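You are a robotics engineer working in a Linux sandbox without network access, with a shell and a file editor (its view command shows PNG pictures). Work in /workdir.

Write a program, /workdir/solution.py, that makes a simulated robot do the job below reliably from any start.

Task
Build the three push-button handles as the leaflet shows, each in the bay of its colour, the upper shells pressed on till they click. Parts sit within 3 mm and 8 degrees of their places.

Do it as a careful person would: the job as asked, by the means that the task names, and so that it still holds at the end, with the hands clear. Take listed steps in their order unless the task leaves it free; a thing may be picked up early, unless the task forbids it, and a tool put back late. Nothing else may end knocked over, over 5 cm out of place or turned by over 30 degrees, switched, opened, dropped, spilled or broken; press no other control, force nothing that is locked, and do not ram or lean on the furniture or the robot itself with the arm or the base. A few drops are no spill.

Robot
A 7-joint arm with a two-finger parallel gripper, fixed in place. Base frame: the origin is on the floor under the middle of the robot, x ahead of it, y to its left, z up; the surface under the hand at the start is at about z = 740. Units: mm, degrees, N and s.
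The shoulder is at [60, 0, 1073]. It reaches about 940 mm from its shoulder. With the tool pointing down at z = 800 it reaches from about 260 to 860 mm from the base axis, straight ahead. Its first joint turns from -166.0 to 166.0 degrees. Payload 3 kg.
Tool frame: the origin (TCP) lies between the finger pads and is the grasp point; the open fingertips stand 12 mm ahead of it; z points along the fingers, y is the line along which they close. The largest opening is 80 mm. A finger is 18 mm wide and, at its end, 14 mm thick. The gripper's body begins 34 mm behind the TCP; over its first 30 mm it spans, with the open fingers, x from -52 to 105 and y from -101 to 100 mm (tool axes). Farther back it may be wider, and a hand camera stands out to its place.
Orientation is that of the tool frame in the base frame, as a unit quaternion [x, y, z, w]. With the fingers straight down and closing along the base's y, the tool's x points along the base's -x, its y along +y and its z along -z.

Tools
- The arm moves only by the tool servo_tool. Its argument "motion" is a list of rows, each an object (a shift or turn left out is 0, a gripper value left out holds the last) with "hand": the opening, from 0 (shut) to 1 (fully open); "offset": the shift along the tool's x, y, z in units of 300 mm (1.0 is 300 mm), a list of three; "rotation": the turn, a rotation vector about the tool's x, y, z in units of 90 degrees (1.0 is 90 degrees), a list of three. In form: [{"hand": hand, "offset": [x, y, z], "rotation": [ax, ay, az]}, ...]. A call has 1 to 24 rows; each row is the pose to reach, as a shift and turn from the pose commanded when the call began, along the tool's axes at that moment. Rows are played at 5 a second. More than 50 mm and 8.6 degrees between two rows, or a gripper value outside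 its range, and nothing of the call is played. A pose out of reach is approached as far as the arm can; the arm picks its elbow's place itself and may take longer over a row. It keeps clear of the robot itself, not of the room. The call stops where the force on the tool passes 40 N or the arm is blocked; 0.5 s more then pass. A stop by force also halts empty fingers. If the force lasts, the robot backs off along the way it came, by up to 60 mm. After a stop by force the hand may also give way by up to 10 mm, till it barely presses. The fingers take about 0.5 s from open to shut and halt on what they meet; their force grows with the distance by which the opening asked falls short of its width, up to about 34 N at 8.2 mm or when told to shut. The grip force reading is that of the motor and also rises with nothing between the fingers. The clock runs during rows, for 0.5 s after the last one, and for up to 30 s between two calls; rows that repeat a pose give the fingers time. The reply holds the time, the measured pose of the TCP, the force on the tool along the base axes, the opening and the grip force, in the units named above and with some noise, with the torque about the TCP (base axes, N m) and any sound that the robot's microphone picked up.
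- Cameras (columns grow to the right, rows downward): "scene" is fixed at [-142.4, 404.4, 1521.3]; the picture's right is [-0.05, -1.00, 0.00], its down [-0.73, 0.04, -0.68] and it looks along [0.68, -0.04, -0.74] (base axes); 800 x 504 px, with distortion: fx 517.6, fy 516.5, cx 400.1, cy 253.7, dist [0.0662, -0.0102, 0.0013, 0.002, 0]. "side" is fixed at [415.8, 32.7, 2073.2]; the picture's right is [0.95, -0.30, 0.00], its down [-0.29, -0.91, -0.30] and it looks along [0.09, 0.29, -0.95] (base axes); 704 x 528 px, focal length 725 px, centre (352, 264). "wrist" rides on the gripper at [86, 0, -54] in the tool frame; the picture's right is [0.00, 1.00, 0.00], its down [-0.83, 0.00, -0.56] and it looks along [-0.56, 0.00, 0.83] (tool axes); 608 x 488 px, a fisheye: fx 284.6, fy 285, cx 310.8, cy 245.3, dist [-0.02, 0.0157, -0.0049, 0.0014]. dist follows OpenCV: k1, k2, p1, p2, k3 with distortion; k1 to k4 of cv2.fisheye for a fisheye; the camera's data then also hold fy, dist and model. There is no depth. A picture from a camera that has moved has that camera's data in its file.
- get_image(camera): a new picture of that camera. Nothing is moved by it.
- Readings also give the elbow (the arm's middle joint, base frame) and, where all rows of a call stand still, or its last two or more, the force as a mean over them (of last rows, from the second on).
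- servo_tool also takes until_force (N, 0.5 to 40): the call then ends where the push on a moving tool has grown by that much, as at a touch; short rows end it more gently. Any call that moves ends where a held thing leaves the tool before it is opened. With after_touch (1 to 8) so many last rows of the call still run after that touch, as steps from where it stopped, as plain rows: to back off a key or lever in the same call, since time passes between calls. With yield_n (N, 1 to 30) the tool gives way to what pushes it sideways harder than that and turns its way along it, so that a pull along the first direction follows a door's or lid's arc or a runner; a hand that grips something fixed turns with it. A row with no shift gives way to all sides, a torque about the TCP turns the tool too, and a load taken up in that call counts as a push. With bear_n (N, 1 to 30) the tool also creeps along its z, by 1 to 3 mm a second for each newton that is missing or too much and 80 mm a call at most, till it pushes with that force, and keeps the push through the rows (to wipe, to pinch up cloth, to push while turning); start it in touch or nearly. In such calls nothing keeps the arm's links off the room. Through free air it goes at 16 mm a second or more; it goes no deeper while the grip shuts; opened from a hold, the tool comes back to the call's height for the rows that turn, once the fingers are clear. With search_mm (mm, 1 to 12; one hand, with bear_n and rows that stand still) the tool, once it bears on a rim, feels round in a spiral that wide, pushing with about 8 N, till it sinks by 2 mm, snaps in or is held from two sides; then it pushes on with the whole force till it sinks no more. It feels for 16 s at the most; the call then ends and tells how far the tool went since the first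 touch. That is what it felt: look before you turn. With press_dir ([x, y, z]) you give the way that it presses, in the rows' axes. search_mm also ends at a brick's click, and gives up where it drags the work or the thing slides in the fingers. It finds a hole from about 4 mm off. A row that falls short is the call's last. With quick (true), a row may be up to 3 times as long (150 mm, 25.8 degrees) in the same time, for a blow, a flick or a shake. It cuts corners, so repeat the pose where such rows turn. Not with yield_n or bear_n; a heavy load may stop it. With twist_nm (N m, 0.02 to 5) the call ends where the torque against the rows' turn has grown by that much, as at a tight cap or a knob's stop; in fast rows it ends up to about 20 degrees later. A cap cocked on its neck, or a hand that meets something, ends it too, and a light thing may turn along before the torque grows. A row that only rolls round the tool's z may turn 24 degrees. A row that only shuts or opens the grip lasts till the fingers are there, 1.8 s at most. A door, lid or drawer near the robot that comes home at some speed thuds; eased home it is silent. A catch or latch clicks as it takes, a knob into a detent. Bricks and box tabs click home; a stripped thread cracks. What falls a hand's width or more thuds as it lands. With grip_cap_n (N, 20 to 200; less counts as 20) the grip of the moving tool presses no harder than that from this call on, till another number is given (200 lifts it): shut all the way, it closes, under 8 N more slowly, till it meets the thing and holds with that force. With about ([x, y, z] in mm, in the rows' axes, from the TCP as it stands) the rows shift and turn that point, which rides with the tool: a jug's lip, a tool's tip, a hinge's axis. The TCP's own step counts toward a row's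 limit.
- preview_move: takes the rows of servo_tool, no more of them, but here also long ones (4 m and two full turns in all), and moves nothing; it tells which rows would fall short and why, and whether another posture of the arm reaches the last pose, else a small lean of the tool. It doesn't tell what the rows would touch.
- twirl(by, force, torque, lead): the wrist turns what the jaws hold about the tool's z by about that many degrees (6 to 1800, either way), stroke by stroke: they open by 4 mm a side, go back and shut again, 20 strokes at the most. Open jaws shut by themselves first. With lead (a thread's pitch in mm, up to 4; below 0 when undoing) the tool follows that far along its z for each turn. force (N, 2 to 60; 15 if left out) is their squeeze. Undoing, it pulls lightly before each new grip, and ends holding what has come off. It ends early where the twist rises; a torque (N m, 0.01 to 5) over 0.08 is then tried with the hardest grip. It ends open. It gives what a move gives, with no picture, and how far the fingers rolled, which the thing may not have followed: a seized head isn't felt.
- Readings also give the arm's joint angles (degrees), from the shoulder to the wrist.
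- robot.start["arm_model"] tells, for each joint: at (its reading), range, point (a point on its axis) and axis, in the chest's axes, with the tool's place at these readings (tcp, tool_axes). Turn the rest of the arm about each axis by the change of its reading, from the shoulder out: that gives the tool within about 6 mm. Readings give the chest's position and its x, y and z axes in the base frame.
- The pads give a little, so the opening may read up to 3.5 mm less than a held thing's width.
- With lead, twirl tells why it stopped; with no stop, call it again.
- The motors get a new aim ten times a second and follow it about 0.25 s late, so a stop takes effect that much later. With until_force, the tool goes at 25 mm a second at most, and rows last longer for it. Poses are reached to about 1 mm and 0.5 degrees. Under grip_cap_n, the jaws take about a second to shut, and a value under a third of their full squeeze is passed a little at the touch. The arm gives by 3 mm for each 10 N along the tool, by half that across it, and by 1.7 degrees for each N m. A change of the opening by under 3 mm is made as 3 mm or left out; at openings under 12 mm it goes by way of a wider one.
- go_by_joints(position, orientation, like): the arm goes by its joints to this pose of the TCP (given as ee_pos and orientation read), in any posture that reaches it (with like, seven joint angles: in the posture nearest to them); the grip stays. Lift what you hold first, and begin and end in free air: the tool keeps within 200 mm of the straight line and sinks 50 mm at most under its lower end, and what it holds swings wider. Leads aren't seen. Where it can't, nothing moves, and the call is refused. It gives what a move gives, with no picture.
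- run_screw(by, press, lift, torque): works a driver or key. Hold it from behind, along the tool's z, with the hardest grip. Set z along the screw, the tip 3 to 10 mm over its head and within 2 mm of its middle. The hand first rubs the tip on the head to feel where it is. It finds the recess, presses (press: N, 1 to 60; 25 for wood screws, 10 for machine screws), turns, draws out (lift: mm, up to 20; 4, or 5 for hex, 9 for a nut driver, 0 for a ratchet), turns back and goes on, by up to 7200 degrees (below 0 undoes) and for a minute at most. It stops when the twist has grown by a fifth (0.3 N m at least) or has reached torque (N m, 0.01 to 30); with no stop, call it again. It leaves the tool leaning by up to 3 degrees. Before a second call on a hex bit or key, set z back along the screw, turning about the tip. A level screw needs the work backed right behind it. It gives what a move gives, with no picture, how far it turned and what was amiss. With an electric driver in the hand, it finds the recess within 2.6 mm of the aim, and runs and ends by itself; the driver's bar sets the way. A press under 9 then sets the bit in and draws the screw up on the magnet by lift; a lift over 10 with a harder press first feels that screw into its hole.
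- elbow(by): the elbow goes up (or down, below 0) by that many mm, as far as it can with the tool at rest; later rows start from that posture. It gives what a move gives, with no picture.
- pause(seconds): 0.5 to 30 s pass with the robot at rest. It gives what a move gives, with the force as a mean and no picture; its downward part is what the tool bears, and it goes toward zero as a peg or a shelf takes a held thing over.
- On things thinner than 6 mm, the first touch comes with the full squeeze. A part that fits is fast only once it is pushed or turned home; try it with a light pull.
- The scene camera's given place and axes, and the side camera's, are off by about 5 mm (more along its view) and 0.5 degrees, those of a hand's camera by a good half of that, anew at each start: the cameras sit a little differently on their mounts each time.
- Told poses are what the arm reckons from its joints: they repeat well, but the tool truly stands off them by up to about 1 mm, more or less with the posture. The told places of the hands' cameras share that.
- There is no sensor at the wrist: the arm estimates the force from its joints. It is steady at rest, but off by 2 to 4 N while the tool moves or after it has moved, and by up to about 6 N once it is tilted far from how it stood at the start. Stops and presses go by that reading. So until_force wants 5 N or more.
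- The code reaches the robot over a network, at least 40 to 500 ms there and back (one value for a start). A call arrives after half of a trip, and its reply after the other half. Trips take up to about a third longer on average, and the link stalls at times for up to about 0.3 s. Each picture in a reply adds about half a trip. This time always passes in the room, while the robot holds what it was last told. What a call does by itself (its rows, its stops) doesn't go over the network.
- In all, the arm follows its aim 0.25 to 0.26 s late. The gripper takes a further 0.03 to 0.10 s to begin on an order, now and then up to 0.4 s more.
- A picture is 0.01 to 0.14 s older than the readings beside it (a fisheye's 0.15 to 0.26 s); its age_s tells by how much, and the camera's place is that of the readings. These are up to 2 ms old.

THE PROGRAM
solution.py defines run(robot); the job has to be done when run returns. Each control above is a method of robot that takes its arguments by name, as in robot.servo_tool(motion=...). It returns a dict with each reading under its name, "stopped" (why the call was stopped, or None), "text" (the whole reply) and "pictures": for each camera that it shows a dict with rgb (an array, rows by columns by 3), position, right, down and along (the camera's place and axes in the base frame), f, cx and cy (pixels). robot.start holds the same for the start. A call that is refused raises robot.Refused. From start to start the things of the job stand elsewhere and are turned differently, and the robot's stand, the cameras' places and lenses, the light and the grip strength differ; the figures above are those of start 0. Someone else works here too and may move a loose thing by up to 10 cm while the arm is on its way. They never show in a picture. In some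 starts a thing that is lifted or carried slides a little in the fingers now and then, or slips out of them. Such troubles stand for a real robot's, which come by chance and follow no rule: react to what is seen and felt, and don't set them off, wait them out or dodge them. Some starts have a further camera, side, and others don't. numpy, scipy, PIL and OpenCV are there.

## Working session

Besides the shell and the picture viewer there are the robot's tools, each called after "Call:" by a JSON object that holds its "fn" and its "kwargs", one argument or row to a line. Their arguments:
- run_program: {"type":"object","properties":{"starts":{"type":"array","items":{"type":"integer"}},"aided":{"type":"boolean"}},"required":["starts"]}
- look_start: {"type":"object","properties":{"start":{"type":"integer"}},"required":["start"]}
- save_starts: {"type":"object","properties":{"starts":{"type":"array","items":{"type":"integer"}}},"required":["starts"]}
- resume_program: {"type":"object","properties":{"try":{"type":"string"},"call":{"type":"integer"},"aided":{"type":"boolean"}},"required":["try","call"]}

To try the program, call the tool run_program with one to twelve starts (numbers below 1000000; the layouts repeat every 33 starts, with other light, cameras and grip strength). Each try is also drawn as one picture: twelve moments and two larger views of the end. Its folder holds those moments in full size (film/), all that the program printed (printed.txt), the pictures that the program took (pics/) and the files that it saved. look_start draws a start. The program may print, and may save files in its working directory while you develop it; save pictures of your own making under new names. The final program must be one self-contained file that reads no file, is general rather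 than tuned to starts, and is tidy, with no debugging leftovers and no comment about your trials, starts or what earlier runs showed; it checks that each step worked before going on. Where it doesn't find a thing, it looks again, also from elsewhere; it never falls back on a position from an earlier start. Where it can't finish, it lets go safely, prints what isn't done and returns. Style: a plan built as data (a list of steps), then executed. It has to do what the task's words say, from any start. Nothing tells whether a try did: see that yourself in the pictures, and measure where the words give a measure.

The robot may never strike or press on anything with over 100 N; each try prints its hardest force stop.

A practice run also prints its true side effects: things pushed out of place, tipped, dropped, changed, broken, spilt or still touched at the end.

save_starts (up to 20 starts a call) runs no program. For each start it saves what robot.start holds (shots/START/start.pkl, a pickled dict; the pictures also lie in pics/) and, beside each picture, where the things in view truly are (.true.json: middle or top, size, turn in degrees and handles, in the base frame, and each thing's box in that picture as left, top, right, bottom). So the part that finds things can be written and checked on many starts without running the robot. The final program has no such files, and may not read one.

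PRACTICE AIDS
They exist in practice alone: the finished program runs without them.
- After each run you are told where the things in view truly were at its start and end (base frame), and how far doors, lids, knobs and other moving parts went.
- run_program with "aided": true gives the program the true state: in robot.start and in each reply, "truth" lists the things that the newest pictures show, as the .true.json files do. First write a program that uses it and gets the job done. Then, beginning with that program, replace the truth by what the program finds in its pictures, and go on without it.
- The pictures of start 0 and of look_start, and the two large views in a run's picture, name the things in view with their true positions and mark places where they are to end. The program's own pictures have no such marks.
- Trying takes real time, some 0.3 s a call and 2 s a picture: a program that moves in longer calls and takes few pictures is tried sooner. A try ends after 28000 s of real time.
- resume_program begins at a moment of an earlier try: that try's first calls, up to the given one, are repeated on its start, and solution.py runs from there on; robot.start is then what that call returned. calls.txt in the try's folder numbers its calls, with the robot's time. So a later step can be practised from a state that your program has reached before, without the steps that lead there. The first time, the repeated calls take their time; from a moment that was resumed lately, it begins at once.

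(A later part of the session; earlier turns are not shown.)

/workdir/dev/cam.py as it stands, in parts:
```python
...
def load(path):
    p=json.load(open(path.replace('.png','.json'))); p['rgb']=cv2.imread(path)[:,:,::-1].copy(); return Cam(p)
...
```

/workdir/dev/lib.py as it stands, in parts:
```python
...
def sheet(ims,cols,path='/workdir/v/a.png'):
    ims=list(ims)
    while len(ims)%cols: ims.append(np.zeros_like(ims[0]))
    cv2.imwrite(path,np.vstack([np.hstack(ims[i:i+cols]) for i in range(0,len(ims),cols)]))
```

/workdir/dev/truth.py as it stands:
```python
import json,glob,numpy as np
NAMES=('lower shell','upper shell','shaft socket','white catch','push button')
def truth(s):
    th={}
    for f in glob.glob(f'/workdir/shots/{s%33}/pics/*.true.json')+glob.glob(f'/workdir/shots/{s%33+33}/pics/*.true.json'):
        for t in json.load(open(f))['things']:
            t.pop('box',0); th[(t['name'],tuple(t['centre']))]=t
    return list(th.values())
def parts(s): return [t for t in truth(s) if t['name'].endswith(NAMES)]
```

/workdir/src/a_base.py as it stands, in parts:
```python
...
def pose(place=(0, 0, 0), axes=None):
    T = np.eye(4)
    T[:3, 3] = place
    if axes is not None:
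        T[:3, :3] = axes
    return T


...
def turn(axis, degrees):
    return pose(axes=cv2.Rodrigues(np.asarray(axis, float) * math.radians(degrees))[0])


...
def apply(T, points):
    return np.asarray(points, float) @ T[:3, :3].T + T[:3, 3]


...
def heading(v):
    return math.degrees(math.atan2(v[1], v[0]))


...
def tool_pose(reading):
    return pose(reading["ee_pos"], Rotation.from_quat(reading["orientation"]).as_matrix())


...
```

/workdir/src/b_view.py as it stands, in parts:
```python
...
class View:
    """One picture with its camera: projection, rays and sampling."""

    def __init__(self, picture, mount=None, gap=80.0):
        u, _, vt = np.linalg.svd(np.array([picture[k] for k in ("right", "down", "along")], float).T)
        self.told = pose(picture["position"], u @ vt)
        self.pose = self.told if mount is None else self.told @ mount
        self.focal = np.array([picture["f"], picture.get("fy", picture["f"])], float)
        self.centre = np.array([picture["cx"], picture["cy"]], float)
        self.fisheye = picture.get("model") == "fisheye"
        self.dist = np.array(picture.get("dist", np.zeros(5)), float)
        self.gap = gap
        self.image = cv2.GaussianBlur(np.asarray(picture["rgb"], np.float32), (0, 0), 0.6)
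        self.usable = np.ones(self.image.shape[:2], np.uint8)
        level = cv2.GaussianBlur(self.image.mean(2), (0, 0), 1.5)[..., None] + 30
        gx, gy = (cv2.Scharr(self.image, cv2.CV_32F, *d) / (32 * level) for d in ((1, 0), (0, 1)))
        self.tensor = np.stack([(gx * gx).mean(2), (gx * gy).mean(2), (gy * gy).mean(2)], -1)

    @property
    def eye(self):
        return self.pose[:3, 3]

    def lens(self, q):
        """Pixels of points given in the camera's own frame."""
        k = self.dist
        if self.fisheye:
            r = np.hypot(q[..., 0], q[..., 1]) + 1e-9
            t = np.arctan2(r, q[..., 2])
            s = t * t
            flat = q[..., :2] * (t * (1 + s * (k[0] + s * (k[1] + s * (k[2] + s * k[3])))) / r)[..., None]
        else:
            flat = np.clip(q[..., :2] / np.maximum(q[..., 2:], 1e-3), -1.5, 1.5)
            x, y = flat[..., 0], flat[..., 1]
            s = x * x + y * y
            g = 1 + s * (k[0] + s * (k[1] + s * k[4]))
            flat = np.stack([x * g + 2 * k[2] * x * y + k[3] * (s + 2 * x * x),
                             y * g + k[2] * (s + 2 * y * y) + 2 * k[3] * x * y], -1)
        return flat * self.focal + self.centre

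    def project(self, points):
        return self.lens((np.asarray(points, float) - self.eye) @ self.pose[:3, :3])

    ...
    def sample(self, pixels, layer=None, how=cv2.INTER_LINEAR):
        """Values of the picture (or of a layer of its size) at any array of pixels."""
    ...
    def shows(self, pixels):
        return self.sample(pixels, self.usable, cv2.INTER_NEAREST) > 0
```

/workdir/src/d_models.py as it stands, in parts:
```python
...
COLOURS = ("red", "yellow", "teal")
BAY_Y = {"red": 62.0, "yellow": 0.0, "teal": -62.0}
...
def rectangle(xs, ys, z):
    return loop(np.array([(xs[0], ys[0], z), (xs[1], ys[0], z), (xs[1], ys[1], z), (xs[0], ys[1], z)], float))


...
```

```bash
cd /workdir && cat runs/006_start16/calls.txt | tail -40; cat runs/006_start16/printed.txt | cut -c1-200 | tail -40
```

```text
177 213.0 s servo_tool
178 214.1 s pause
179 215.0 s servo_tool
180 216.1 s pause
181 216.9 s servo_tool
182 218.0 s pause
183 218.8 s servo_tool
184 219.9 s pause
185 220.7 s servo_tool
186 221.8 s pause
187 222.6 s servo_tool
188 223.7 s pause
189 224.5 s servo_tool
190 225.6 s pause
191 226.5 s servo_tool
192 227.6 s pause
193 228.4 s servo_tool
194 229.6 s pause
195 230.4 s servo_tool
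196 231.5 s pause
197 232.3 s servo_tool
198 233.4 s pause
199 235.0 s servo_tool
200 235.1 s preview_move
201 235.2 s preview_move
202 235.3 s preview_move
203 235.3 s preview_move
204 235.4 s preview_move
205 235.5 s preview_move
206 235.6 s preview_move
207 235.7 s preview_move
208 235.8 s preview_move
209 235.9 s preview_move
210 236.0 s preview_move
211 242.3 s go_by_joints
212 243.4 s pause
213 243.5 s get_image
214 250.1 s go_by_joints
215 251.2 s pause
216 251.3 s get_image
STOP stopped in row 11: the arm was blocked (hand on something outside); the commanded pose is now the measured one
1 80.0 0.0
0.75 60.0 0.1
0.5 40.0 0.0
0.25 20.0 0.0
0.0 0.0 21.7
[ 0.05 -0.05  0.26] [-0.05  0.05 -0.26] [0. 0. 0.] [-0.05  0.05 -0.26] [0. 0. 0.] [1.8, -0.5, -1.8]
[ 0.04 -0.21  0.14] [-0.04  0.21 -0.14] [0. 0. 0.] [-0.04  0.21 -0.14] [0. 0. 0.] [1.8, -0.5, -1.8]
[ 0.52  0.38 -0.28] [ 0.38 -0.08  0.28] [0. 0. 0.] [ 0.38 -0.08  0.28] [0. 0. 0.] [0.7, -1.0, -1.2]
[-0.51 -0.25  0.02] [-0.19 -0.25 -0.02] [0. 0. 0.] [-0.19 -0.25 -0.02] [0. 0. 0.] [1.0, -0.8, -0.7]
[-0.93 -0.09 -0.5 ] [ 0.03 -0.31  0.5 ] [0. 0. 0.] [ 0.03 -0.31  0.5 ] [0. 0. 0.] [0.5, -0.6, 0.0]
[-0.29 -0.22 -0.13] [0.29 0.22 0.13] [0. 0. 0.] [0.29 0.22 0.13] [0. 0. 0.] [0.4, -0.6, 0.0]
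[ 0.16  0.42 -0.05] [-0.16 -0.42  0.05] [0. 0. 0.] [-0.16 -0.42  0.05] [0. 0. 0.] [0.5, -0.6, 0.0]
[ 6.83 -3.33  1.76] [-0.03  1.03 -0.66] [0. 0. 0.] [-0.03  1.13 -0.76] [0. 0. 0.] [-0.3, -0.5, -1.6]
[ 4.52  0.47 -3.72] [ 0.38 -0.27  0.22] [0. 0. 0.] [ 0.18 -0.77  0.52] [0. 0. 0.] [-1.3, 0.1, -0.8]
[-4.61 -2.29  1.1 ] [-0.49  0.19 -0.3 ] [0. 0. 0.] [-0.29  0.19 -0.3 ] [0. 0. 0.] [1.9, -0.5, 0.0]
[-5.05 -1.05 -0.8 ] [ 0.25 -0.15  0.1 ] [0. 0. 0.] [ 0.45 -0.05 -0.  ] [0. 0. 0.] [0.7, 0.1, -0.3]
[2.7  1.07 1.78] [-0.4  -0.47  0.22] [0. 0. 0.] [-0.4  -0.27  0.02] [0. 0. 0.] [1.3, -0.4, -0.8]
[-3.27 -0.65  3.92] [ 0.57  0.25 -0.22] [0. 0. 0.] [ 0.57  0.15 -0.42] [0. 0. 0.] [1.1, -0.4, -0.8]
[ 7.47 -6.3   7.57] [-0.67  0.3   0.63] [ 0.11 -0.   -0.  ] [-0.67  0.3   0.43] [0. 0. 0.] [-0.3, -0.6, -1.6]
790 0 {'stopped': None, 'text': 'every row is in reach', 'every row is in reach': '', 'pictures': {}}
800 0 {'stopped': None, 'text': 'every row is in reach', 'every row is in reach': '', 'pictures': {}}
820 10 {'stopped': None, 'text': 'every row is in reach', 'every row is in reach': '', 'pictures': {}}
830 10 {'stopped': None, 'text': 'every row is in reach', 'every row is in reach': '', 'pictures': {}}
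845 20 {'stopped': None, 'text': 'every row is in reach', 'every row is in reach': '', 'pictures': {}}
855 20 {'stopped': None, 'text': 'every row is in reach', 'every row is in reach': '', 'pictures': {}}
865 30 {'stopped': None, 'text': 'every row is in reach', 'every row is in reach': '', 'pictures': {}}
875 30 {'stopped': None, 'text': 'every row is in reach', 'every row is in reach': '', 'pictures': {}}
875 40 {'stopped': None, 'text': 'every row is in reach', 'every row is in reach': '', 'pictures': {}}
885 40 {'stopped': None, 'text': 'every row is in reach', 'every row is in reach': '', 'pictures': {}}
885 50 {'stopped': None, 'text': 'every row is in reach', 'every row is in reach': '', 'pictures': {}}
```

```bash
cd /workdir && cat > dev/t1.py <<'E'
from lib import *
log=pickle.load(open('/workdir/runs/006_start16/log.pkl','rb'))
ims=[cv2.resize(log[i][2]['rgb'][:,:,::-1],None,fx=1.3,fy=1.3,interpolation=cv2.INTER_CUBIC) for i in (53,55,56,57)]
sheet(ims,2)
print(pickle.load(open('/workdir/dev/cal16.pkl','rb'))[:2])
E
python3 dev/t1.py; cat dev/m5.py
```

```text
(array([[ 1.  , -0.  , -0.  ,  0.31],
       [ 0.  ,  1.  ,  0.  , -1.24],
       [ 0.  , -0.  ,  1.  , -0.65],
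       [ 0.  ,  0.  ,  0.  ,  1.  ]]), array([[  1.  ,  -0.  ,  -0.01, 639.21],
       [  0.  ,   1.  ,  -0.  , -75.18],
       [  0.01,   0.  ,   1.  , 748.47],
       [  0.  ,   0.  ,   0.  ,   1.  ]]))
from measure import *
L=pickle.load(open('runs/006_start16/log.pkl','rb'))
mount,T,poses=pickle.load(open('dev/cal16.pkl','rb'))
V=[View(p,mount) for t,r,p in L[:53]]
def body(R=11,F=6,H=15,up=False):
    a=np.radians([0,22,45,68,90])
    return np.vstack([rounded(39-F*(1-np.sin(t)),17-F*(1-np.sin(t)),R-F*(1-np.sin(t)),F*(1-np.cos(t))) for t in a]+[rounded(39,17,R,H)])
sh=Shape([body()],[(loop(rounded(36,14,8,15)),Z)],screens=[box((-30,30),(-10,10),(0,2))])
T=shift(474,-38,740)@turn(Z,-96+90)@shift(-3.5,0,0)
for a in (0,180):
    T=shift(474,-38,740)@turn(Z,-96+90+a)@shift(-3.5,0,0)
    it=[[sh,T,range(18,23)]]; joint(V,it,mount,[12,10,8,6,4,3,2,2],cal=False); T=it[0][1]
    print(T[:3,3],np.degrees(rotvec(T)),[perview(V[i],sh,T,prior=5)[2] for i in range(18,23)])
    if a==0: T0=T
T=T0
edges(V[18:23],sh,T,minlen=8)
ims=[]
for i,z in ((21,12),(18,12),(21,15),(20,12)):
    v,u=np.mgrid[0:440,0:960]/10.
    P=apply(T,np.stack([u-48,22-v,0*u+z],-1))
    im=(V[i].sample(V[i].project(P),how=cv2.INTER_CUBIC).clip(0,255)[:,:,0]**0.8*3.6).clip(0,255).astype('u1'); im=cv2.cvtColor(im,cv2.COLOR_GRAY2BGR)
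    for x in range(-45,46,5): cv2.line(im,(480+x*10,0),(480+x*10,25),(0,0,255)); cv2.putText(im,str(x),(470+x*10,40),0,0.4,(0,0,255))
    for y in range(-20,21,5): cv2.line(im,(0,220-y*10),(25,220-y*10),(0,0,255))
    ims.append(im)
sheet(ims,2)
pickle.dump((T,[v.pose for v in V]),open('dev/low16.pkl','wb'))
```

View /workdir/v/a.png

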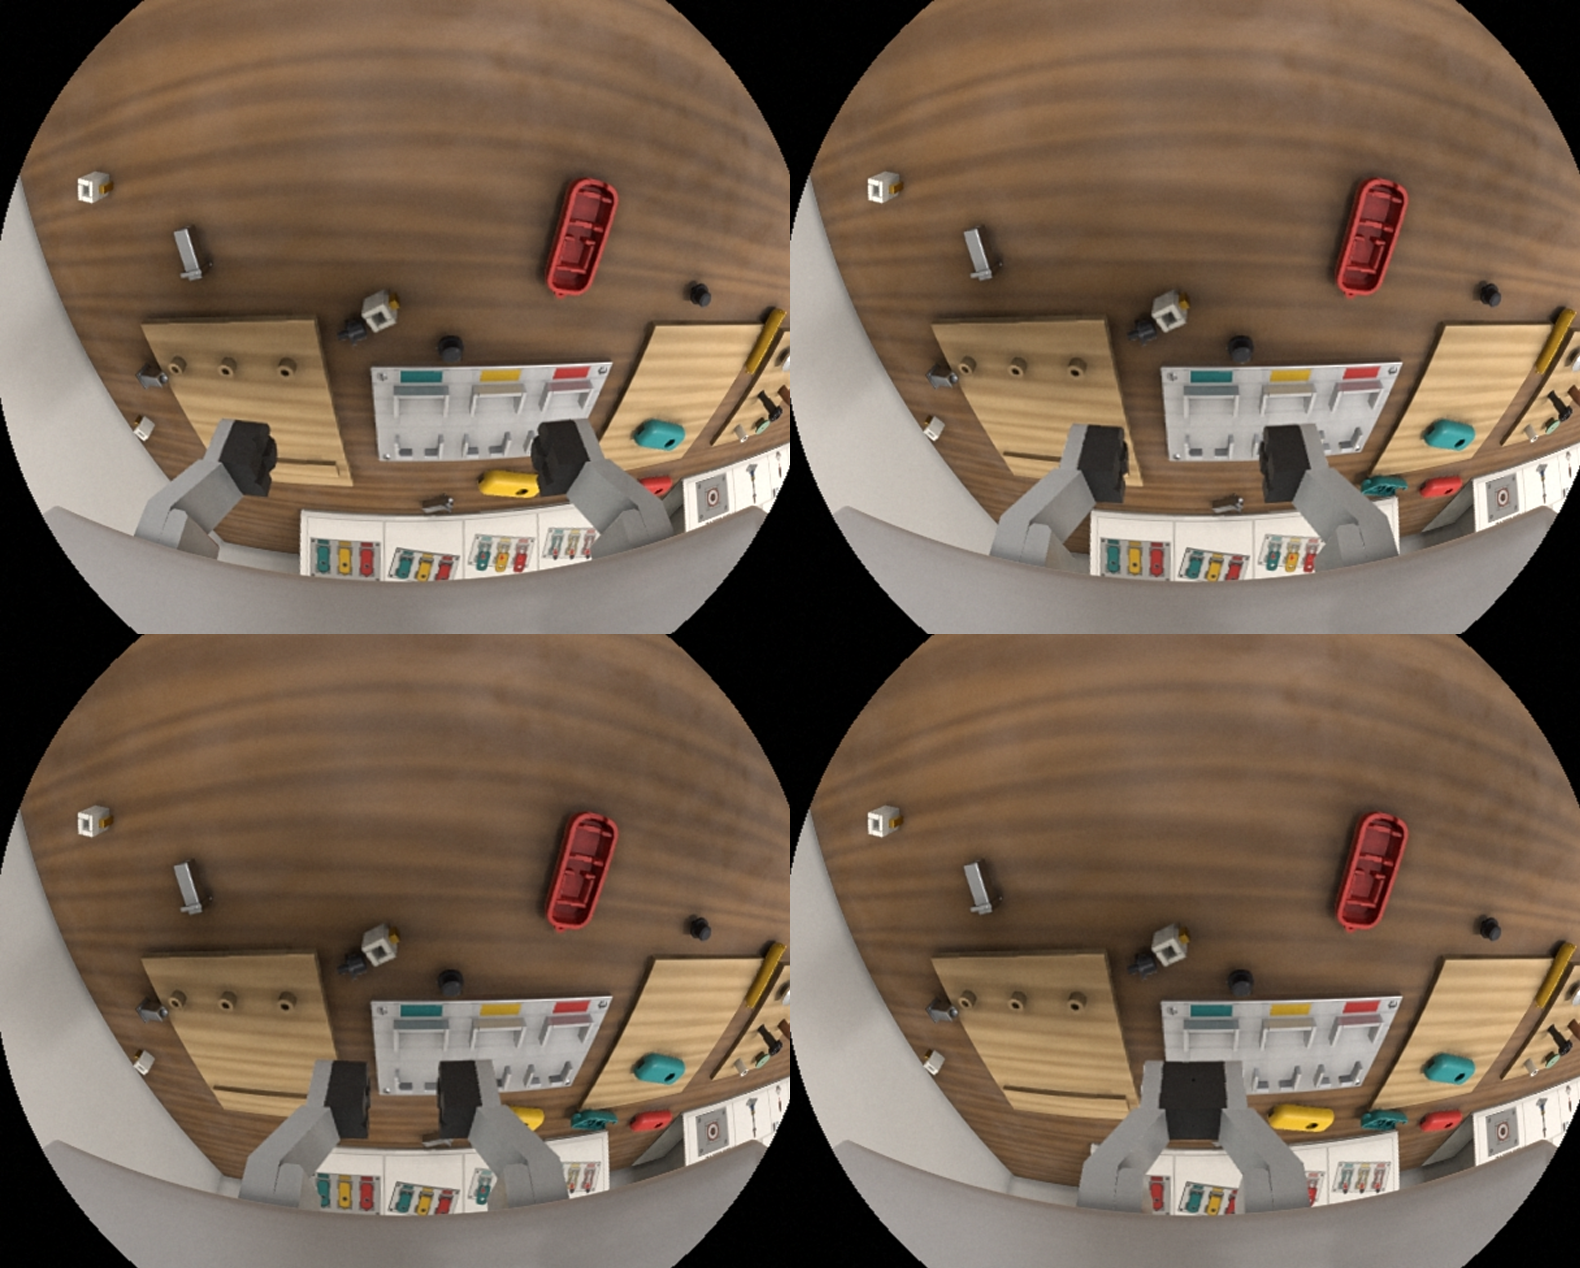

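View /workdir/v/scene1.png

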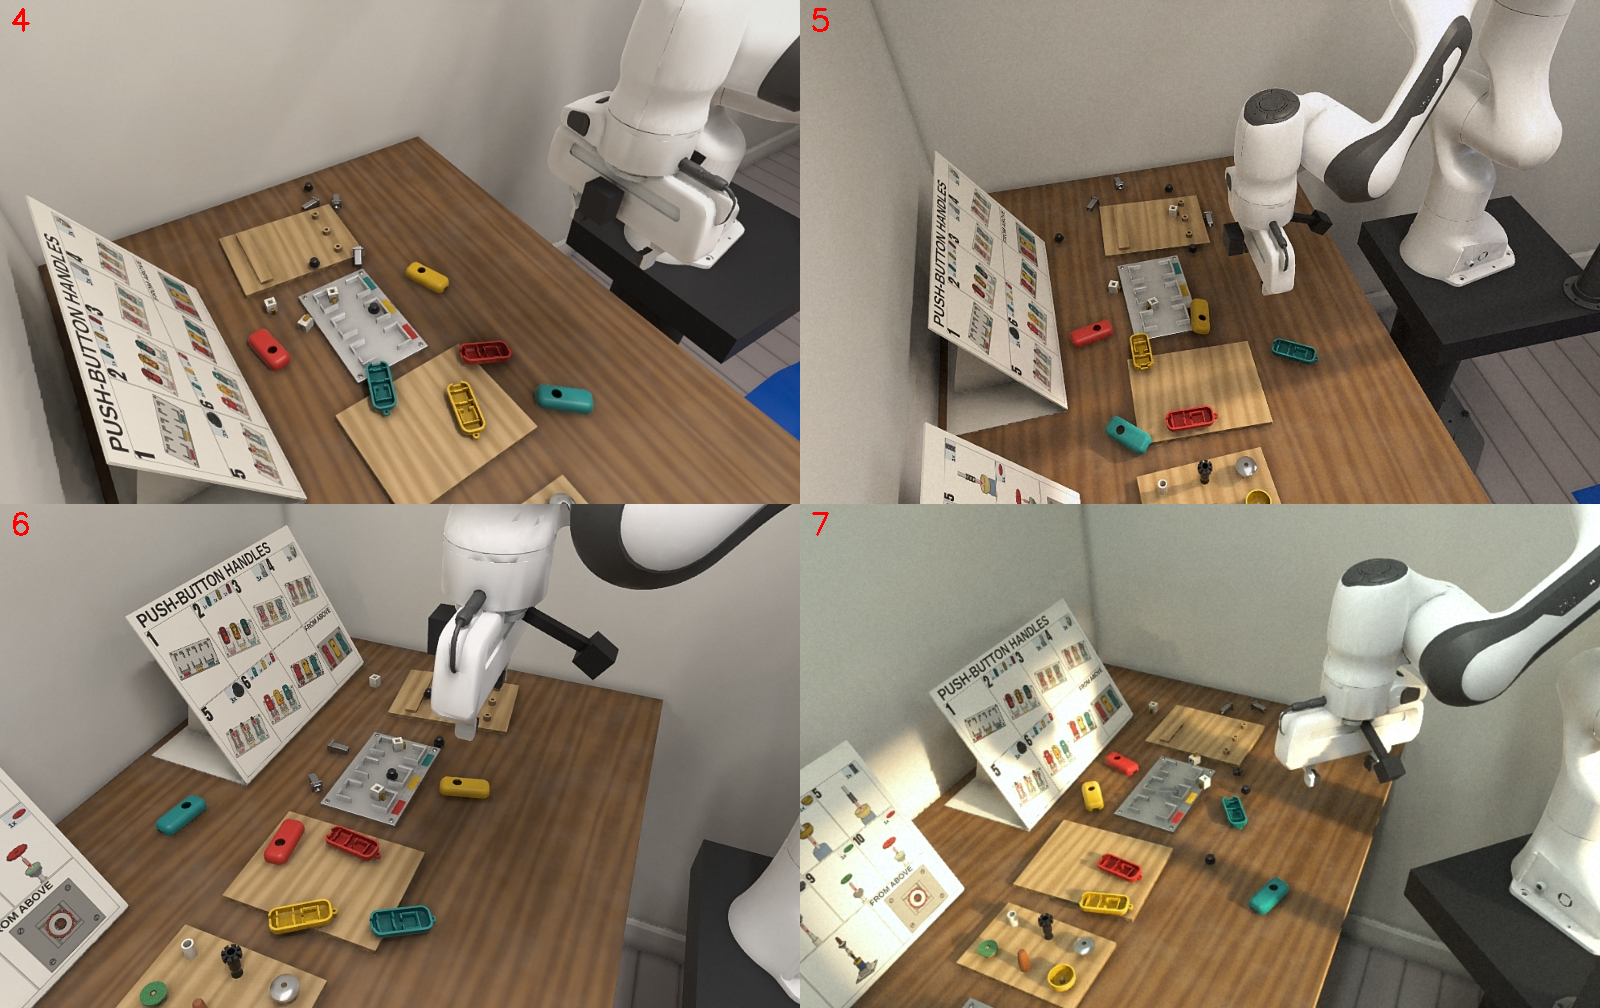

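```bash
cd /workdir && cat > dev/t2.py <<'E'
from lib import *
log=pickle.load(open('/workdir/runs/006_start16/log.pkl','rb'))
mount=pickle.load(open('dev/cal16.pkl','rb'))[0]
ims=[]
for i in (55,57):
    t,r,p=log[i]; v=View(p,mount); T=tool_pose(r); print((inv(T)@v.pose).round(3))
    a,b=np.mgrid[0:600,0:800]/8.
    P=apply(T,np.stack([0*a+9,b-50,25-a],-1))
    im=(v.sample(v.project(P),how=cv2.INTER_CUBIC).clip(0,255)**0.7*5.5).clip(0,255).astype('u1')[:,:,::-1].copy()
    for y in range(-50,51,5): cv2.line(im,(400+y*8,0),(400+y*8,600),(0,0,255) if y%10==0 else (0,160,0),1); cv2.putText(im,str(y),(400+y*8,12),0,0.35,(255,255,255))
    for z in range(-50,26,5): cv2.line(im,(0,200-z*8),(800,200-z*8),(0,0,255) if z%10==0 else (0,160,0),1); cv2.putText(im,str(z),(0,200-z*8),0,0.35,(255,255,255))
    ims.append(im)
sheet(ims,2)
E
python3 dev/t2.py
```

```text
[[  0.    -0.83  -0.56  87.31]
 [  1.    -0.     0.     0.01]
 [ -0.    -0.56   0.83 -54.49]
 [  0.     0.     0.     1.  ]]
[[  0.    -0.83  -0.56  87.31]
 [  1.    -0.     0.     0.01]
 [ -0.    -0.56   0.83 -54.49]
 [  0.     0.     0.     1.  ]]
```

View /workdir/v/a.png

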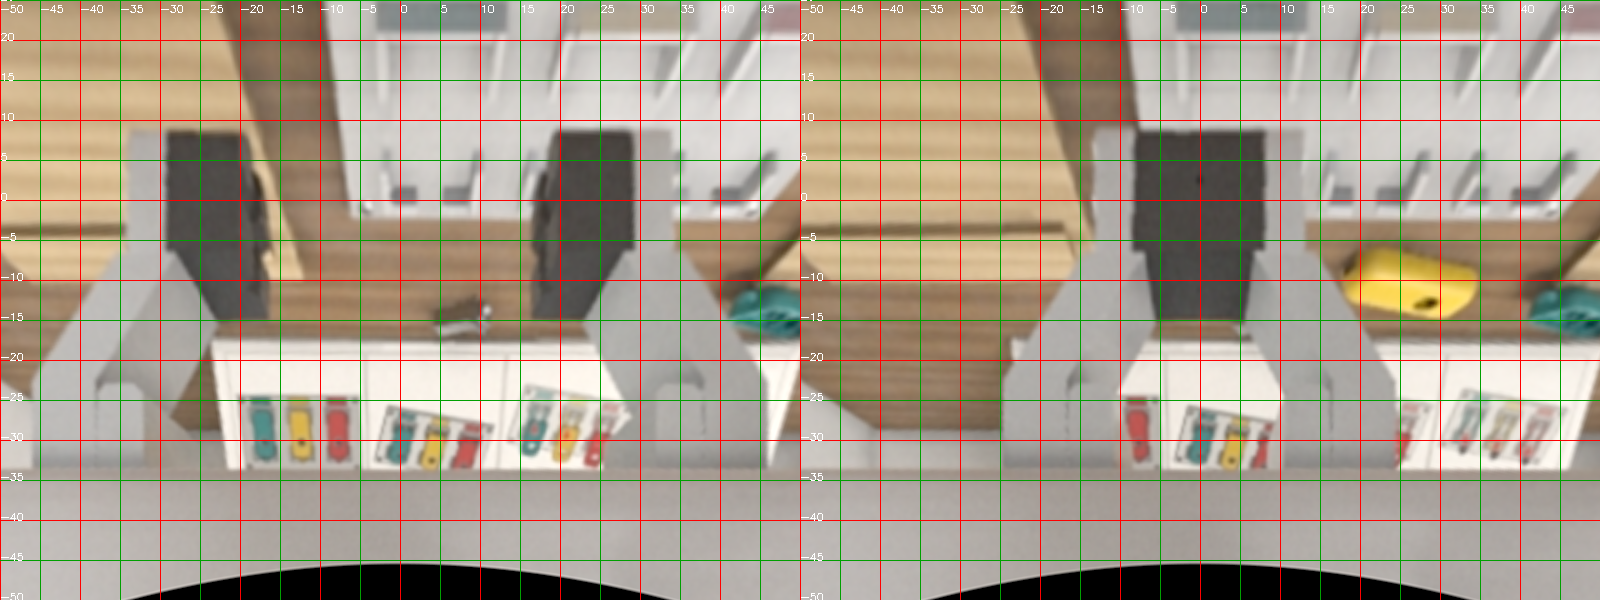

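```bash
cd /workdir && python3 - <<'E'
import re
s=open('src/b_view.py').read()
s=s.replace('''    def __init__(self, picture, mount=None, gap=80.0):''','''    def __init__(self, picture, mount=None, reading=None):''')
s=s.replace('''        self.gap = gap
''','')
s=s.replace('''        self.usable = np.ones(self.image.shape[:2], np.uint8)
''','''        self.usable = np.ones(self.image.shape[:2], np.uint8)
        if reading:
            self.tool = tool_pose(reading)
            self.mask_hand(reading["finger_gap"], 2.5 if mount is None else 0.7)
        self.cast = np.zeros(2, np.float32)
''')
s=s.replace('''    def lens(self, q):''','''    def mask_hand(self, gap, margin):
        """Mark the fingers, the gripper's body and the lens's dark rim as of no use."""
        rows, columns = np.indices(self.usable.shape)
        self.usable[np.hypot(columns - self.centre[0], rows - self.centre[1]) > 1.04 * self.focal[0]] = 0
        for piece in fingers(gap):
            outline = cv2.convexHull(np.round(self.project(apply(self.tool, piece))).astype(np.int32))
            cv2.fillConvexPoly(self.usable, outline, 0)
        rim = self.project(apply(self.tool, [(9, y, -32.5) for y in np.linspace(-150, 150, 31)]))
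        self.usable[rows > np.interp(columns[0], rim[:, 0], rim[:, 1])] = 0
        size = 2 * round(3 * margin) + 1
        self.usable = cv2.erode(self.usable, np.ones((size, size), np.uint8), borderValue=0)

    def lens(self, q):''')
s=s.replace('''        self.tensor = np.stack([(gx * gx).mean(2), (gx * gy).mean(2), (gy * gy).mean(2)], -1)
''','''        self.tensor = np.stack([(gx * gx).mean(2), (gx * gy).mean(2), (gy * gy).mean(2)], -1)

    def tint(self, pixels):
        """log(red / green) and log(blue / green), free of the camera's colour cast."""
        logs = np.log(self.sample(pixels) + 6)
        return logs[..., [0, 2]] - logs[..., 1:2] - self.cast
''')
open('src/b_view.py','w').write(s)
s=open('src/d_models.py').read()
s+='''

def fingers(gap):
    """The convex pieces of both fingers in the tool frame."""
    h = gap / 2
    pieces = [box((-9, 9), (h, h + 14), (-6.5, 9.5)),
              np.vstack([box((-9, 9), (h + 7, h + 14), (-6.5,)), box((-10, 10), (h + 12, h + 26), (-23,))]),
              box((-10, 10), (h + 12, h + 26), (-34, -23))]
    return pieces + [p * (1, -1, 1) for p in pieces]
'''
open('src/d_models.py','w').write(s)
E
cat > dev/t3.py <<'E'
from lib import *
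def grid(xs,ys,z): 
    x,y=np.meshgrid(xs,ys); return np.stack([x,y,0*x+z],-1)
TINTS={'wood':(0.30,-0.35),'board':(0.17,-0.42),'grey':(0,0),'red':(0.85,-0.05),'yellow':(0.2,-1.1),'teal':(-0.7,0)}
def classes(t):
    a,b=t[...,0],t[...,1]
    ramp=lambda x,lo,hi: np.clip((x-lo)/(hi-lo),0,1)
    red=ramp(a+0.8*b,0.2,0.45); teal=ramp(-a,0.15,0.4); yellow=ramp(-b-0.6*np.maximum(a,0),0.42,0.62)
    grey=ramp(0.6*a-0.8*b,0.3,0.15)*(1-teal)*(1-red)*ramp(b,0.3,0.15)
    wood=np.clip(1-red-teal-yellow-ramp(0.6*a-0.8*b,0.3,0.15),0,1)
    return dict(red=red,teal=teal,yellow=yellow,grey=grey,wood=wood)
def find(v):
    xs,ys=np.arange(-300,1000,4.),np.arange(-700,1000,4.)
    P=grid(xs,ys,748.); px=v.project(P); ok=v.shows(px)&((P-v.eye)@v.pose[:3,2]>0)
    v.cast[:]=0; t=v.tint(px); w=t[ok]; s=w@(0.6,-0.8); w=w[(s>0.27)&(s<0.8)]
    Hh,ea,eb=np.histogram2d(w[:,0],w[:,1],50,[(0,0.7),(-0.8,-0.1)]); i,j=np.unravel_index(ndimage.gaussian_filter(Hh,2).argmax(),Hh.shape)
    v.cast[:]=(ea[i]-0.30,eb[j]+0.35)
    C=classes(v.tint(px)); C={k:np.where(ok,c,0.25).astype('f4') for k,c in C.items()}
    sets=[('grey',grid(np.arange(-36,57,8),np.arange(-92,93,12),0).reshape(-1,3),1.5),('wood',np.array([a+(b-a)*u for a,b in rectangle((-72,72),(-110,110),0) for u in np.arange(0,1,0.1)]),1)]
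    sets+=[(c,grid([-52.5],BAY_Y[c]+np.arange(-12,13,4),0).reshape(-1,3),0.5) for c in COLOURS]
    cand=np.argwhere(cv2.blur(C['grey'],(25,25))*(cv2.dilate(C['red'],np.ones((51,51)))+cv2.dilate(C['teal'],np.ones((51,51)))>0.5)>0.5)
    cand=cand[(cand>34).all(1)&(cand<np.array(ok.shape)-35).all(1)]
    best=(0,None)
    if not len(cand): return best
    flat=cand@(len(xs),1)
    for yaw in range(0,360,4):
        sc=0
        for c,p,w in sets:
            o=np.round(apply(turn(Z,yaw),p)/4).astype(int)@(1,len(xs),0)
            sc=sc+w*C[c].ravel()[flat[:,None]+o].mean(1)
        k=sc.argmax()
        if sc[k]>best[0]: best=(sc[k],pose(P[tuple(cand[k])])@turn(Z,yaw))
    return best
if __name__=='__main__':
  out={}
  for s in range(40):
    st=pickle.load(open(f'/workdir/shots/{s}/start.pkl','rb')); line=f'{s:2d}'
    for cam in ('scene','wrist'):
        v=View(st['pictures'][cam],None,st if cam=='wrist' else None); t0=time.time(); sc,T=find(v)
        if T is None: line+=' | none'; continue
        pl=np.median(v.tint(v.project(apply(T,grid(np.arange(-36,57,4),np.arange(-92,93,4),0).reshape(-1,3)))),0)
        line+=f' | {sc:.2f} {T[:2,3]} {heading(T[:3,0]):.0f} cast {v.cast} plate {pl} {time.time()-t0:.1f}s'
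        if cam=='scene': out[s]=T
    print(line)
  pickle.dump(out,open('/workdir/dev/jigs.pkl','wb'))
E
python3 dev/t3.py
```

```text
 0 | 3.92 [496. 476.] 44 cast [ 0.02 -0.07] plate [ 0.06 -0.05] 0.6s | 3.87 [500. 468.] 44 cast [-0.01 -0.06] plate [ 0.07 -0.06] 0.5s
 1 | 3.84 [544. 436.] 48 cast [-0.09  0.04] plate [ 0.07 -0.06] 0.6s | 3.58 [540. 424.] 44 cast [-0.1   0.07] plate [ 0.08 -0.08] 0.3s
 2 | 3.96 [544. 428.] 48 cast [-0.02  0.03] plate [ 0.06 -0.06] 0.5s | 3.93 [540. 428.] 44 cast [-0.06  0.03] plate [ 0.07 -0.07] 0.5s
 3 | 3.95 [584. 396.] 44 cast [ 0.02 -0.06] plate [ 0.05 -0.04] 0.4s | 3.88 [576. 392.] 44 cast [ 0.01 -0.06] plate [ 0.06 -0.05] 0.3s
 4 | 3.85 [ 640. -140.] 0 cast [-0.02  0.01] plate [ 0.05 -0.05] 0.2s | 3.84 [ 644. -120.] 0 cast [-0.02  0.04] plate [ 0.08 -0.08] 0.1s
 5 | 3.32 [656. -20.] 0 cast [-0.01 -0.03] plate [ 0.05 -0.05] 0.2s | 3.28 [644. -32.] -4 cast [-0.03 -0.07] plate [ 0.06 -0.05] 0.1s
 6 | 3.95 [632. -80.] 0 cast [-0.03  0.01] plate [ 0.06 -0.05] 0.2s | 3.93 [636. -76.] 4 cast [-0.08  0.04] plate [ 0.07 -0.07] 0.2s
 7 | 3.42 [512. 532.] 44 cast [-0.02 -0.11] plate [0.01 0.02] 0.4s | 3.17 [500. 540.] 48 cast [ 0.02 -0.1 ] plate [ 0.06 -0.04] 0.2s
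 8 | 3.72 [560. 428.] 44 cast [-0.1   0.03] plate [ 0.07 -0.06] 0.5s | 3.12 [544. 428.] 44 cast [-0.1   0.04] plate [ 0.08 -0.07] 0.2s
 9 | 3.94 [516. 460.] 44 cast [-0.01 -0.03] plate [ 0.05 -0.05] 0.5s | 3.98 [504. 472.] 44 cast [-0.03 -0.02] plate [ 0.07 -0.06] 0.5s
10 | 3.87 [ 644. -136.] -4 cast [-0.05  0.04] plate [ 0.05 -0.05] 0.1s | 3.73 [ 636. -120.] 0 cast [-0.08  0.05] plate [ 0.07 -0.08] 0.2s
11 | 3.50 [ 632. -124.] 0 cast [-0.06  0.01] plate [ 0.07 -0.06] 0.2s | 2.18 [ 644. -144.] -8 cast [-0.09  0.08] plate [ 0.09 -0.11] 0.1s
12 | 3.81 [644.  24.] 0 cast [-0.09  0.07] plate [ 0.06 -0.06] 0.1s | 3.07 [644.  20.] 0 cast [-0.08  0.07] plate [ 0.08 -0.09] 0.1s
13 | 3.73 [644. -76.] 0 cast [-0.03 -0.  ] plate [ 0.06 -0.06] 0.2s | 3.12 [644. -88.] -4 cast [-0.05 -0.  ] plate [ 0.07 -0.08] 0.1s
14 | 3.93 [ 644. -144.] 0 cast [-0.03 -0.04] plate [ 0.06 -0.04] 0.1s | 3.95 [ 636. -124.] 0 cast [-0.06 -0.  ] plate [ 0.08 -0.08] 0.1s
15 | 3.98 [544. 436.] 44 cast [-0.08  0.04] plate [ 0.06 -0.06] 0.5s | 3.92 [544. 428.] 44 cast [-0.12  0.07] plate [ 0.06 -0.07] 0.3s
16 | 4.00 [644. -80.] 0 cast [-0.06  0.08] plate [ 0.06 -0.07] 0.1s | 2.93 [636. -72.] 0 cast [-0.06  0.08] plate [ 0.08 -0.1 ] 0.1s
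17 | 3.91 [544. 436.] 44 cast [-0.06  0.05] plate [ 0.06 -0.05] 0.5s | 3.97 [544. 436.] 44 cast [-0.05  0.05] plate [ 0.07 -0.06] 0.5s
18 | 3.96 [540. 440.] 48 cast [-0.12  0.07] plate [ 0.06 -0.06] 0.6s | 3.77 [540. 432.] 44 cast [-0.1   0.08] plate [ 0.07 -0.08] 0.4s
19 | 3.67 [ 640. -128.] 0 cast [-0.08 -0.  ] plate [ 0.06 -0.05] 0.2s | 3.65 [ 644. -120.] -4 cast [-0.06  0.01] plate [ 0.08 -0.08] 0.2s
20 | 3.70 [516. 468.] 48 cast [-0.03  0.04] plate [ 0.06 -0.06] 0.5s | 3.78 [504. 464.] 44 cast [0.01 0.01] plate [ 0.06 -0.06] 0.4s
21 | 3.77 [648. -84.] 0 cast [ 0.01 -0.03] plate [ 0.06 -0.06] 0.1s | 1.92 [ 604. -116.] -112 cast [ 0.01 -0.  ] plate [ 0.13 -0.14] 0.1s
22 | 3.76 [528. 448.] 44 cast [-0.03 -0.  ] plate [ 0.05 -0.05] 0.5s | 3.79 [536. 424.] 44 cast [-0.02  0.01] plate [ 0.06 -0.06] 0.5s
23 | 3.99 [644. -76.] 0 cast [-0.02 -0.06] plate [ 0.06 -0.05] 0.2s | 3.56 [648. -72.] 0 cast [-0.06  0.01] plate [ 0.08 -0.08] 0.1s
24 | 3.89 [640. -72.] 0 cast [ 0.04 -0.09] plate [ 0.05 -0.04] 0.1s | 3.40 [632. -76.] 0 cast [-0.06 -0.  ] plate [ 0.08 -0.08] 0.1s
25 | 3.20 [ 656. -140.] 0 cast [-0.09  0.04] plate [ 0.06 -0.05] 0.1s | 2.23 [648. -40.] -44 cast [-0.03  0.03] plate [ 0.12 -0.13] 0.1s
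26 | 3.93 [592. 396.] 44 cast [-0.06  0.01] plate [ 0.06 -0.05] 0.3s | 3.87 [576. 400.] 44 cast [-0.16  0.07] plate [ 0.06 -0.05] 0.4s
27 | 3.89 [ 628. -112.] 0 cast [-0.02 -0.04] plate [ 0.05 -0.05] 0.3s | 3.87 [ 636. -124.] 0 cast [-0.01 -0.04] plate [ 0.04 -0.03] 0.2s
28 | 3.95 [636. -84.] 0 cast [-0.08  0.07] plate [ 0.07 -0.07] 0.2s | 3.85 [640. -76.] 0 cast [-0.05  0.08] plate [ 0.08 -0.09] 0.1s
29 | 3.78 [124. 652.] 88 cast [-0.06  0.04] plate [ 0.06 -0.05] 0.1s | 3.55 [128. 636.] 88 cast [-0.12  0.07] plate [ 0.07 -0.07] 0.2s
30 | 3.36 [640. -28.] -4 cast [-0.03 -0.  ] plate [ 0.06 -0.04] 0.2s | 3.25 [640. -24.] 0 cast [-0.06  0.04] plate [ 0.08 -0.09] 0.1s
31 | 4.00 [640. -80.] 0 cast [ 0.06 -0.06] plate [ 0.02 -0.02] 0.3s | 3.81 [636. -72.] 0 cast [-0.08  0.07] plate [ 0.08 -0.09] 0.1s
32 | 3.95 [644. -32.] 0 cast [-0.06  0.01] plate [ 0.07 -0.06] 0.2s | 3.68 [644. -24.] 0 cast [-0.08  0.03] plate [ 0.08 -0.08] 0.1s
33 | 3.89 [512. 464.] 44 cast [-0.12  0.03] plate [ 0.07 -0.05] 0.5s | 3.90 [508. 464.] 44 cast [-0.05 -0.  ] plate [ 0.08 -0.08] 0.5s
34 | 3.87 [524. 444.] 44 cast [-0.02  0.03] plate [ 0.05 -0.05] 0.5s | 3.84 [540. 432.] 44 cast [ 0.01 -0.03] plate [-0.    0.03] 0.5s
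35 | 3.19 [552. 432.] 44 cast [-0.03  0.01] plate [ 0.05 -0.04] 0.7s | 3.90 [536. 436.] 48 cast [-0.02  0.01] plate [ 0.07 -0.08] 0.4s
36 | 3.96 [572. 396.] 44 cast [-0.05  0.01] plate [ 0.06 -0.05] 0.5s | 3.95 [576. 400.] 48 cast [-0.09  0.05] plate [ 0.07 -0.06] 0.4s
37 | 3.78 [ 648. -132.] 0 cast [-0.06  0.01] plate [ 0.07 -0.06] 0.1s | 3.81 [ 640. -132.] -4 cast [-0.09  0.03] plate [ 0.07 -0.07] 0.2s
38 | 3.25 [640. -20.] 4 cast [-0.02 -0.02] plate [ 0.06 -0.05] 0.2s | 3.16 [636. -20.] 0 cast [-0.03 -0.  ] plate [ 0.08 -0.08] 0.1s
39 | 3.93 [644. -84.] 4 cast [-0.01 -0.04] plate [ 0.03 -0.04] 0.2s | 3.92 [636. -80.] 0 cast [-0.01 -0.  ] plate [ 0.07 -0.08] 0.1s
```

```bash
cd /workdir && cat > dev/t4.py <<'E'
from t3 import *
from truth import *
J=pickle.load(open('/workdir/dev/jigs.pkl','rb'))
ims=[]; allp=[]
for s in range(33):
    st=pickle.load(open(f'/workdir/shots/{s}/start.pkl','rb'))
    v=View(st['pictures']['scene'])
    # register by truth
    T=J[s]; T=pose(T[:3,3])@turn(Z,45*round(heading(T[:3,0])/45))
    allp+=[(t['name'],apply(inv(T),t['centre']),t['size'],t['foot_top_z'],s) for t in truth(s)]
    if s in (0,3,4,7,16,29):
        g=grid(np.arange(400,-560,-2.),np.arange(900,-500,-2.),-8).transpose(1,0,2)
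        im=v.sample(v.project(apply(T,g)))[:,:,::-1].clip(0,255).astype('u1').copy()
        for y in range(-400,901,100): cv2.line(im,((900-y)//2,0),((900-y)//2,480),(0,255,0) if y else (0,0,255),1); cv2.putText(im,str(y),((900-y)//2,12),0,0.4,(0,0,255))
        for x in range(-500,401,100): cv2.line(im,(0,(400-x)//2),(700,(400-x)//2),(0,255,0) if x else (0,0,255),1); cv2.putText(im,str(x),(0,(400-x)//2),0,0.4,(0,0,255))
        ims.append(im)
sheet(ims,2)
import collections
D=collections.defaultdict(list)
for n,p,sz,ft,s in allp: D[n].append((p,sz,ft))
for n,l in D.items():
    P=np.array([a[0] for a in l]); print(n,len(l),P.min(0).round(),P.max(0).round(),l[0][1],max(a[2][1] for a in l))
E
cd dev && python3 t4.py
```

```text
red lower shell 33 [-187.  -83.   -1.] [210. 307.   8.] [34.0, 85.0, 15.0] 773.0
metal shaft socket 99 [-172. -372.    0.] [167. 137.  16.] [18.0, 36.0, 18.0] 778.0
white catch 99 [-257. -385.    0.] [231.  72.  10.] [16.0, 22.0, 19.0] 769.0
black push button 99 [-208. -365.    0.] [166. 172.  11.] [19.0, 19.0, 20.0] 773.0
yellow lower shell 33 [-198.  -68.   -1.] [146. 334.   8.] [34.0, 85.0, 15.0] 770.0
teal lower shell 33 [-226.  -88.   -1.] [170. 322.   8.] [34.0, 85.0, 15.0] 769.0
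red upper shell 33 [-242.  -59.    1.] [214. 311.  10.] [34.0, 78.0, 18.0] 773.0
yellow upper shell 34 [-244.  -37.    1.] [133. 249.  10.] [34.0, 78.0, 18.0] 777.0
teal upper shell 33 [-271.  -64.    1.] [249. 323.  10.] [34.0, 78.0, 18.0] 777.0
button board 14 [-126. -240.    1.] [  20. -196.    1.] [160.0, 220.0, 19.0] 759.0
shell board 7 [-101.  202.   -4.] [ 22. 254.  -4.] [170.0, 220.0, 9.0] 749.0
silver top cap 10 [-71. 385.  15.] [-52. 405.  15.] [32.0, 32.0, 8.0] 767.0
```

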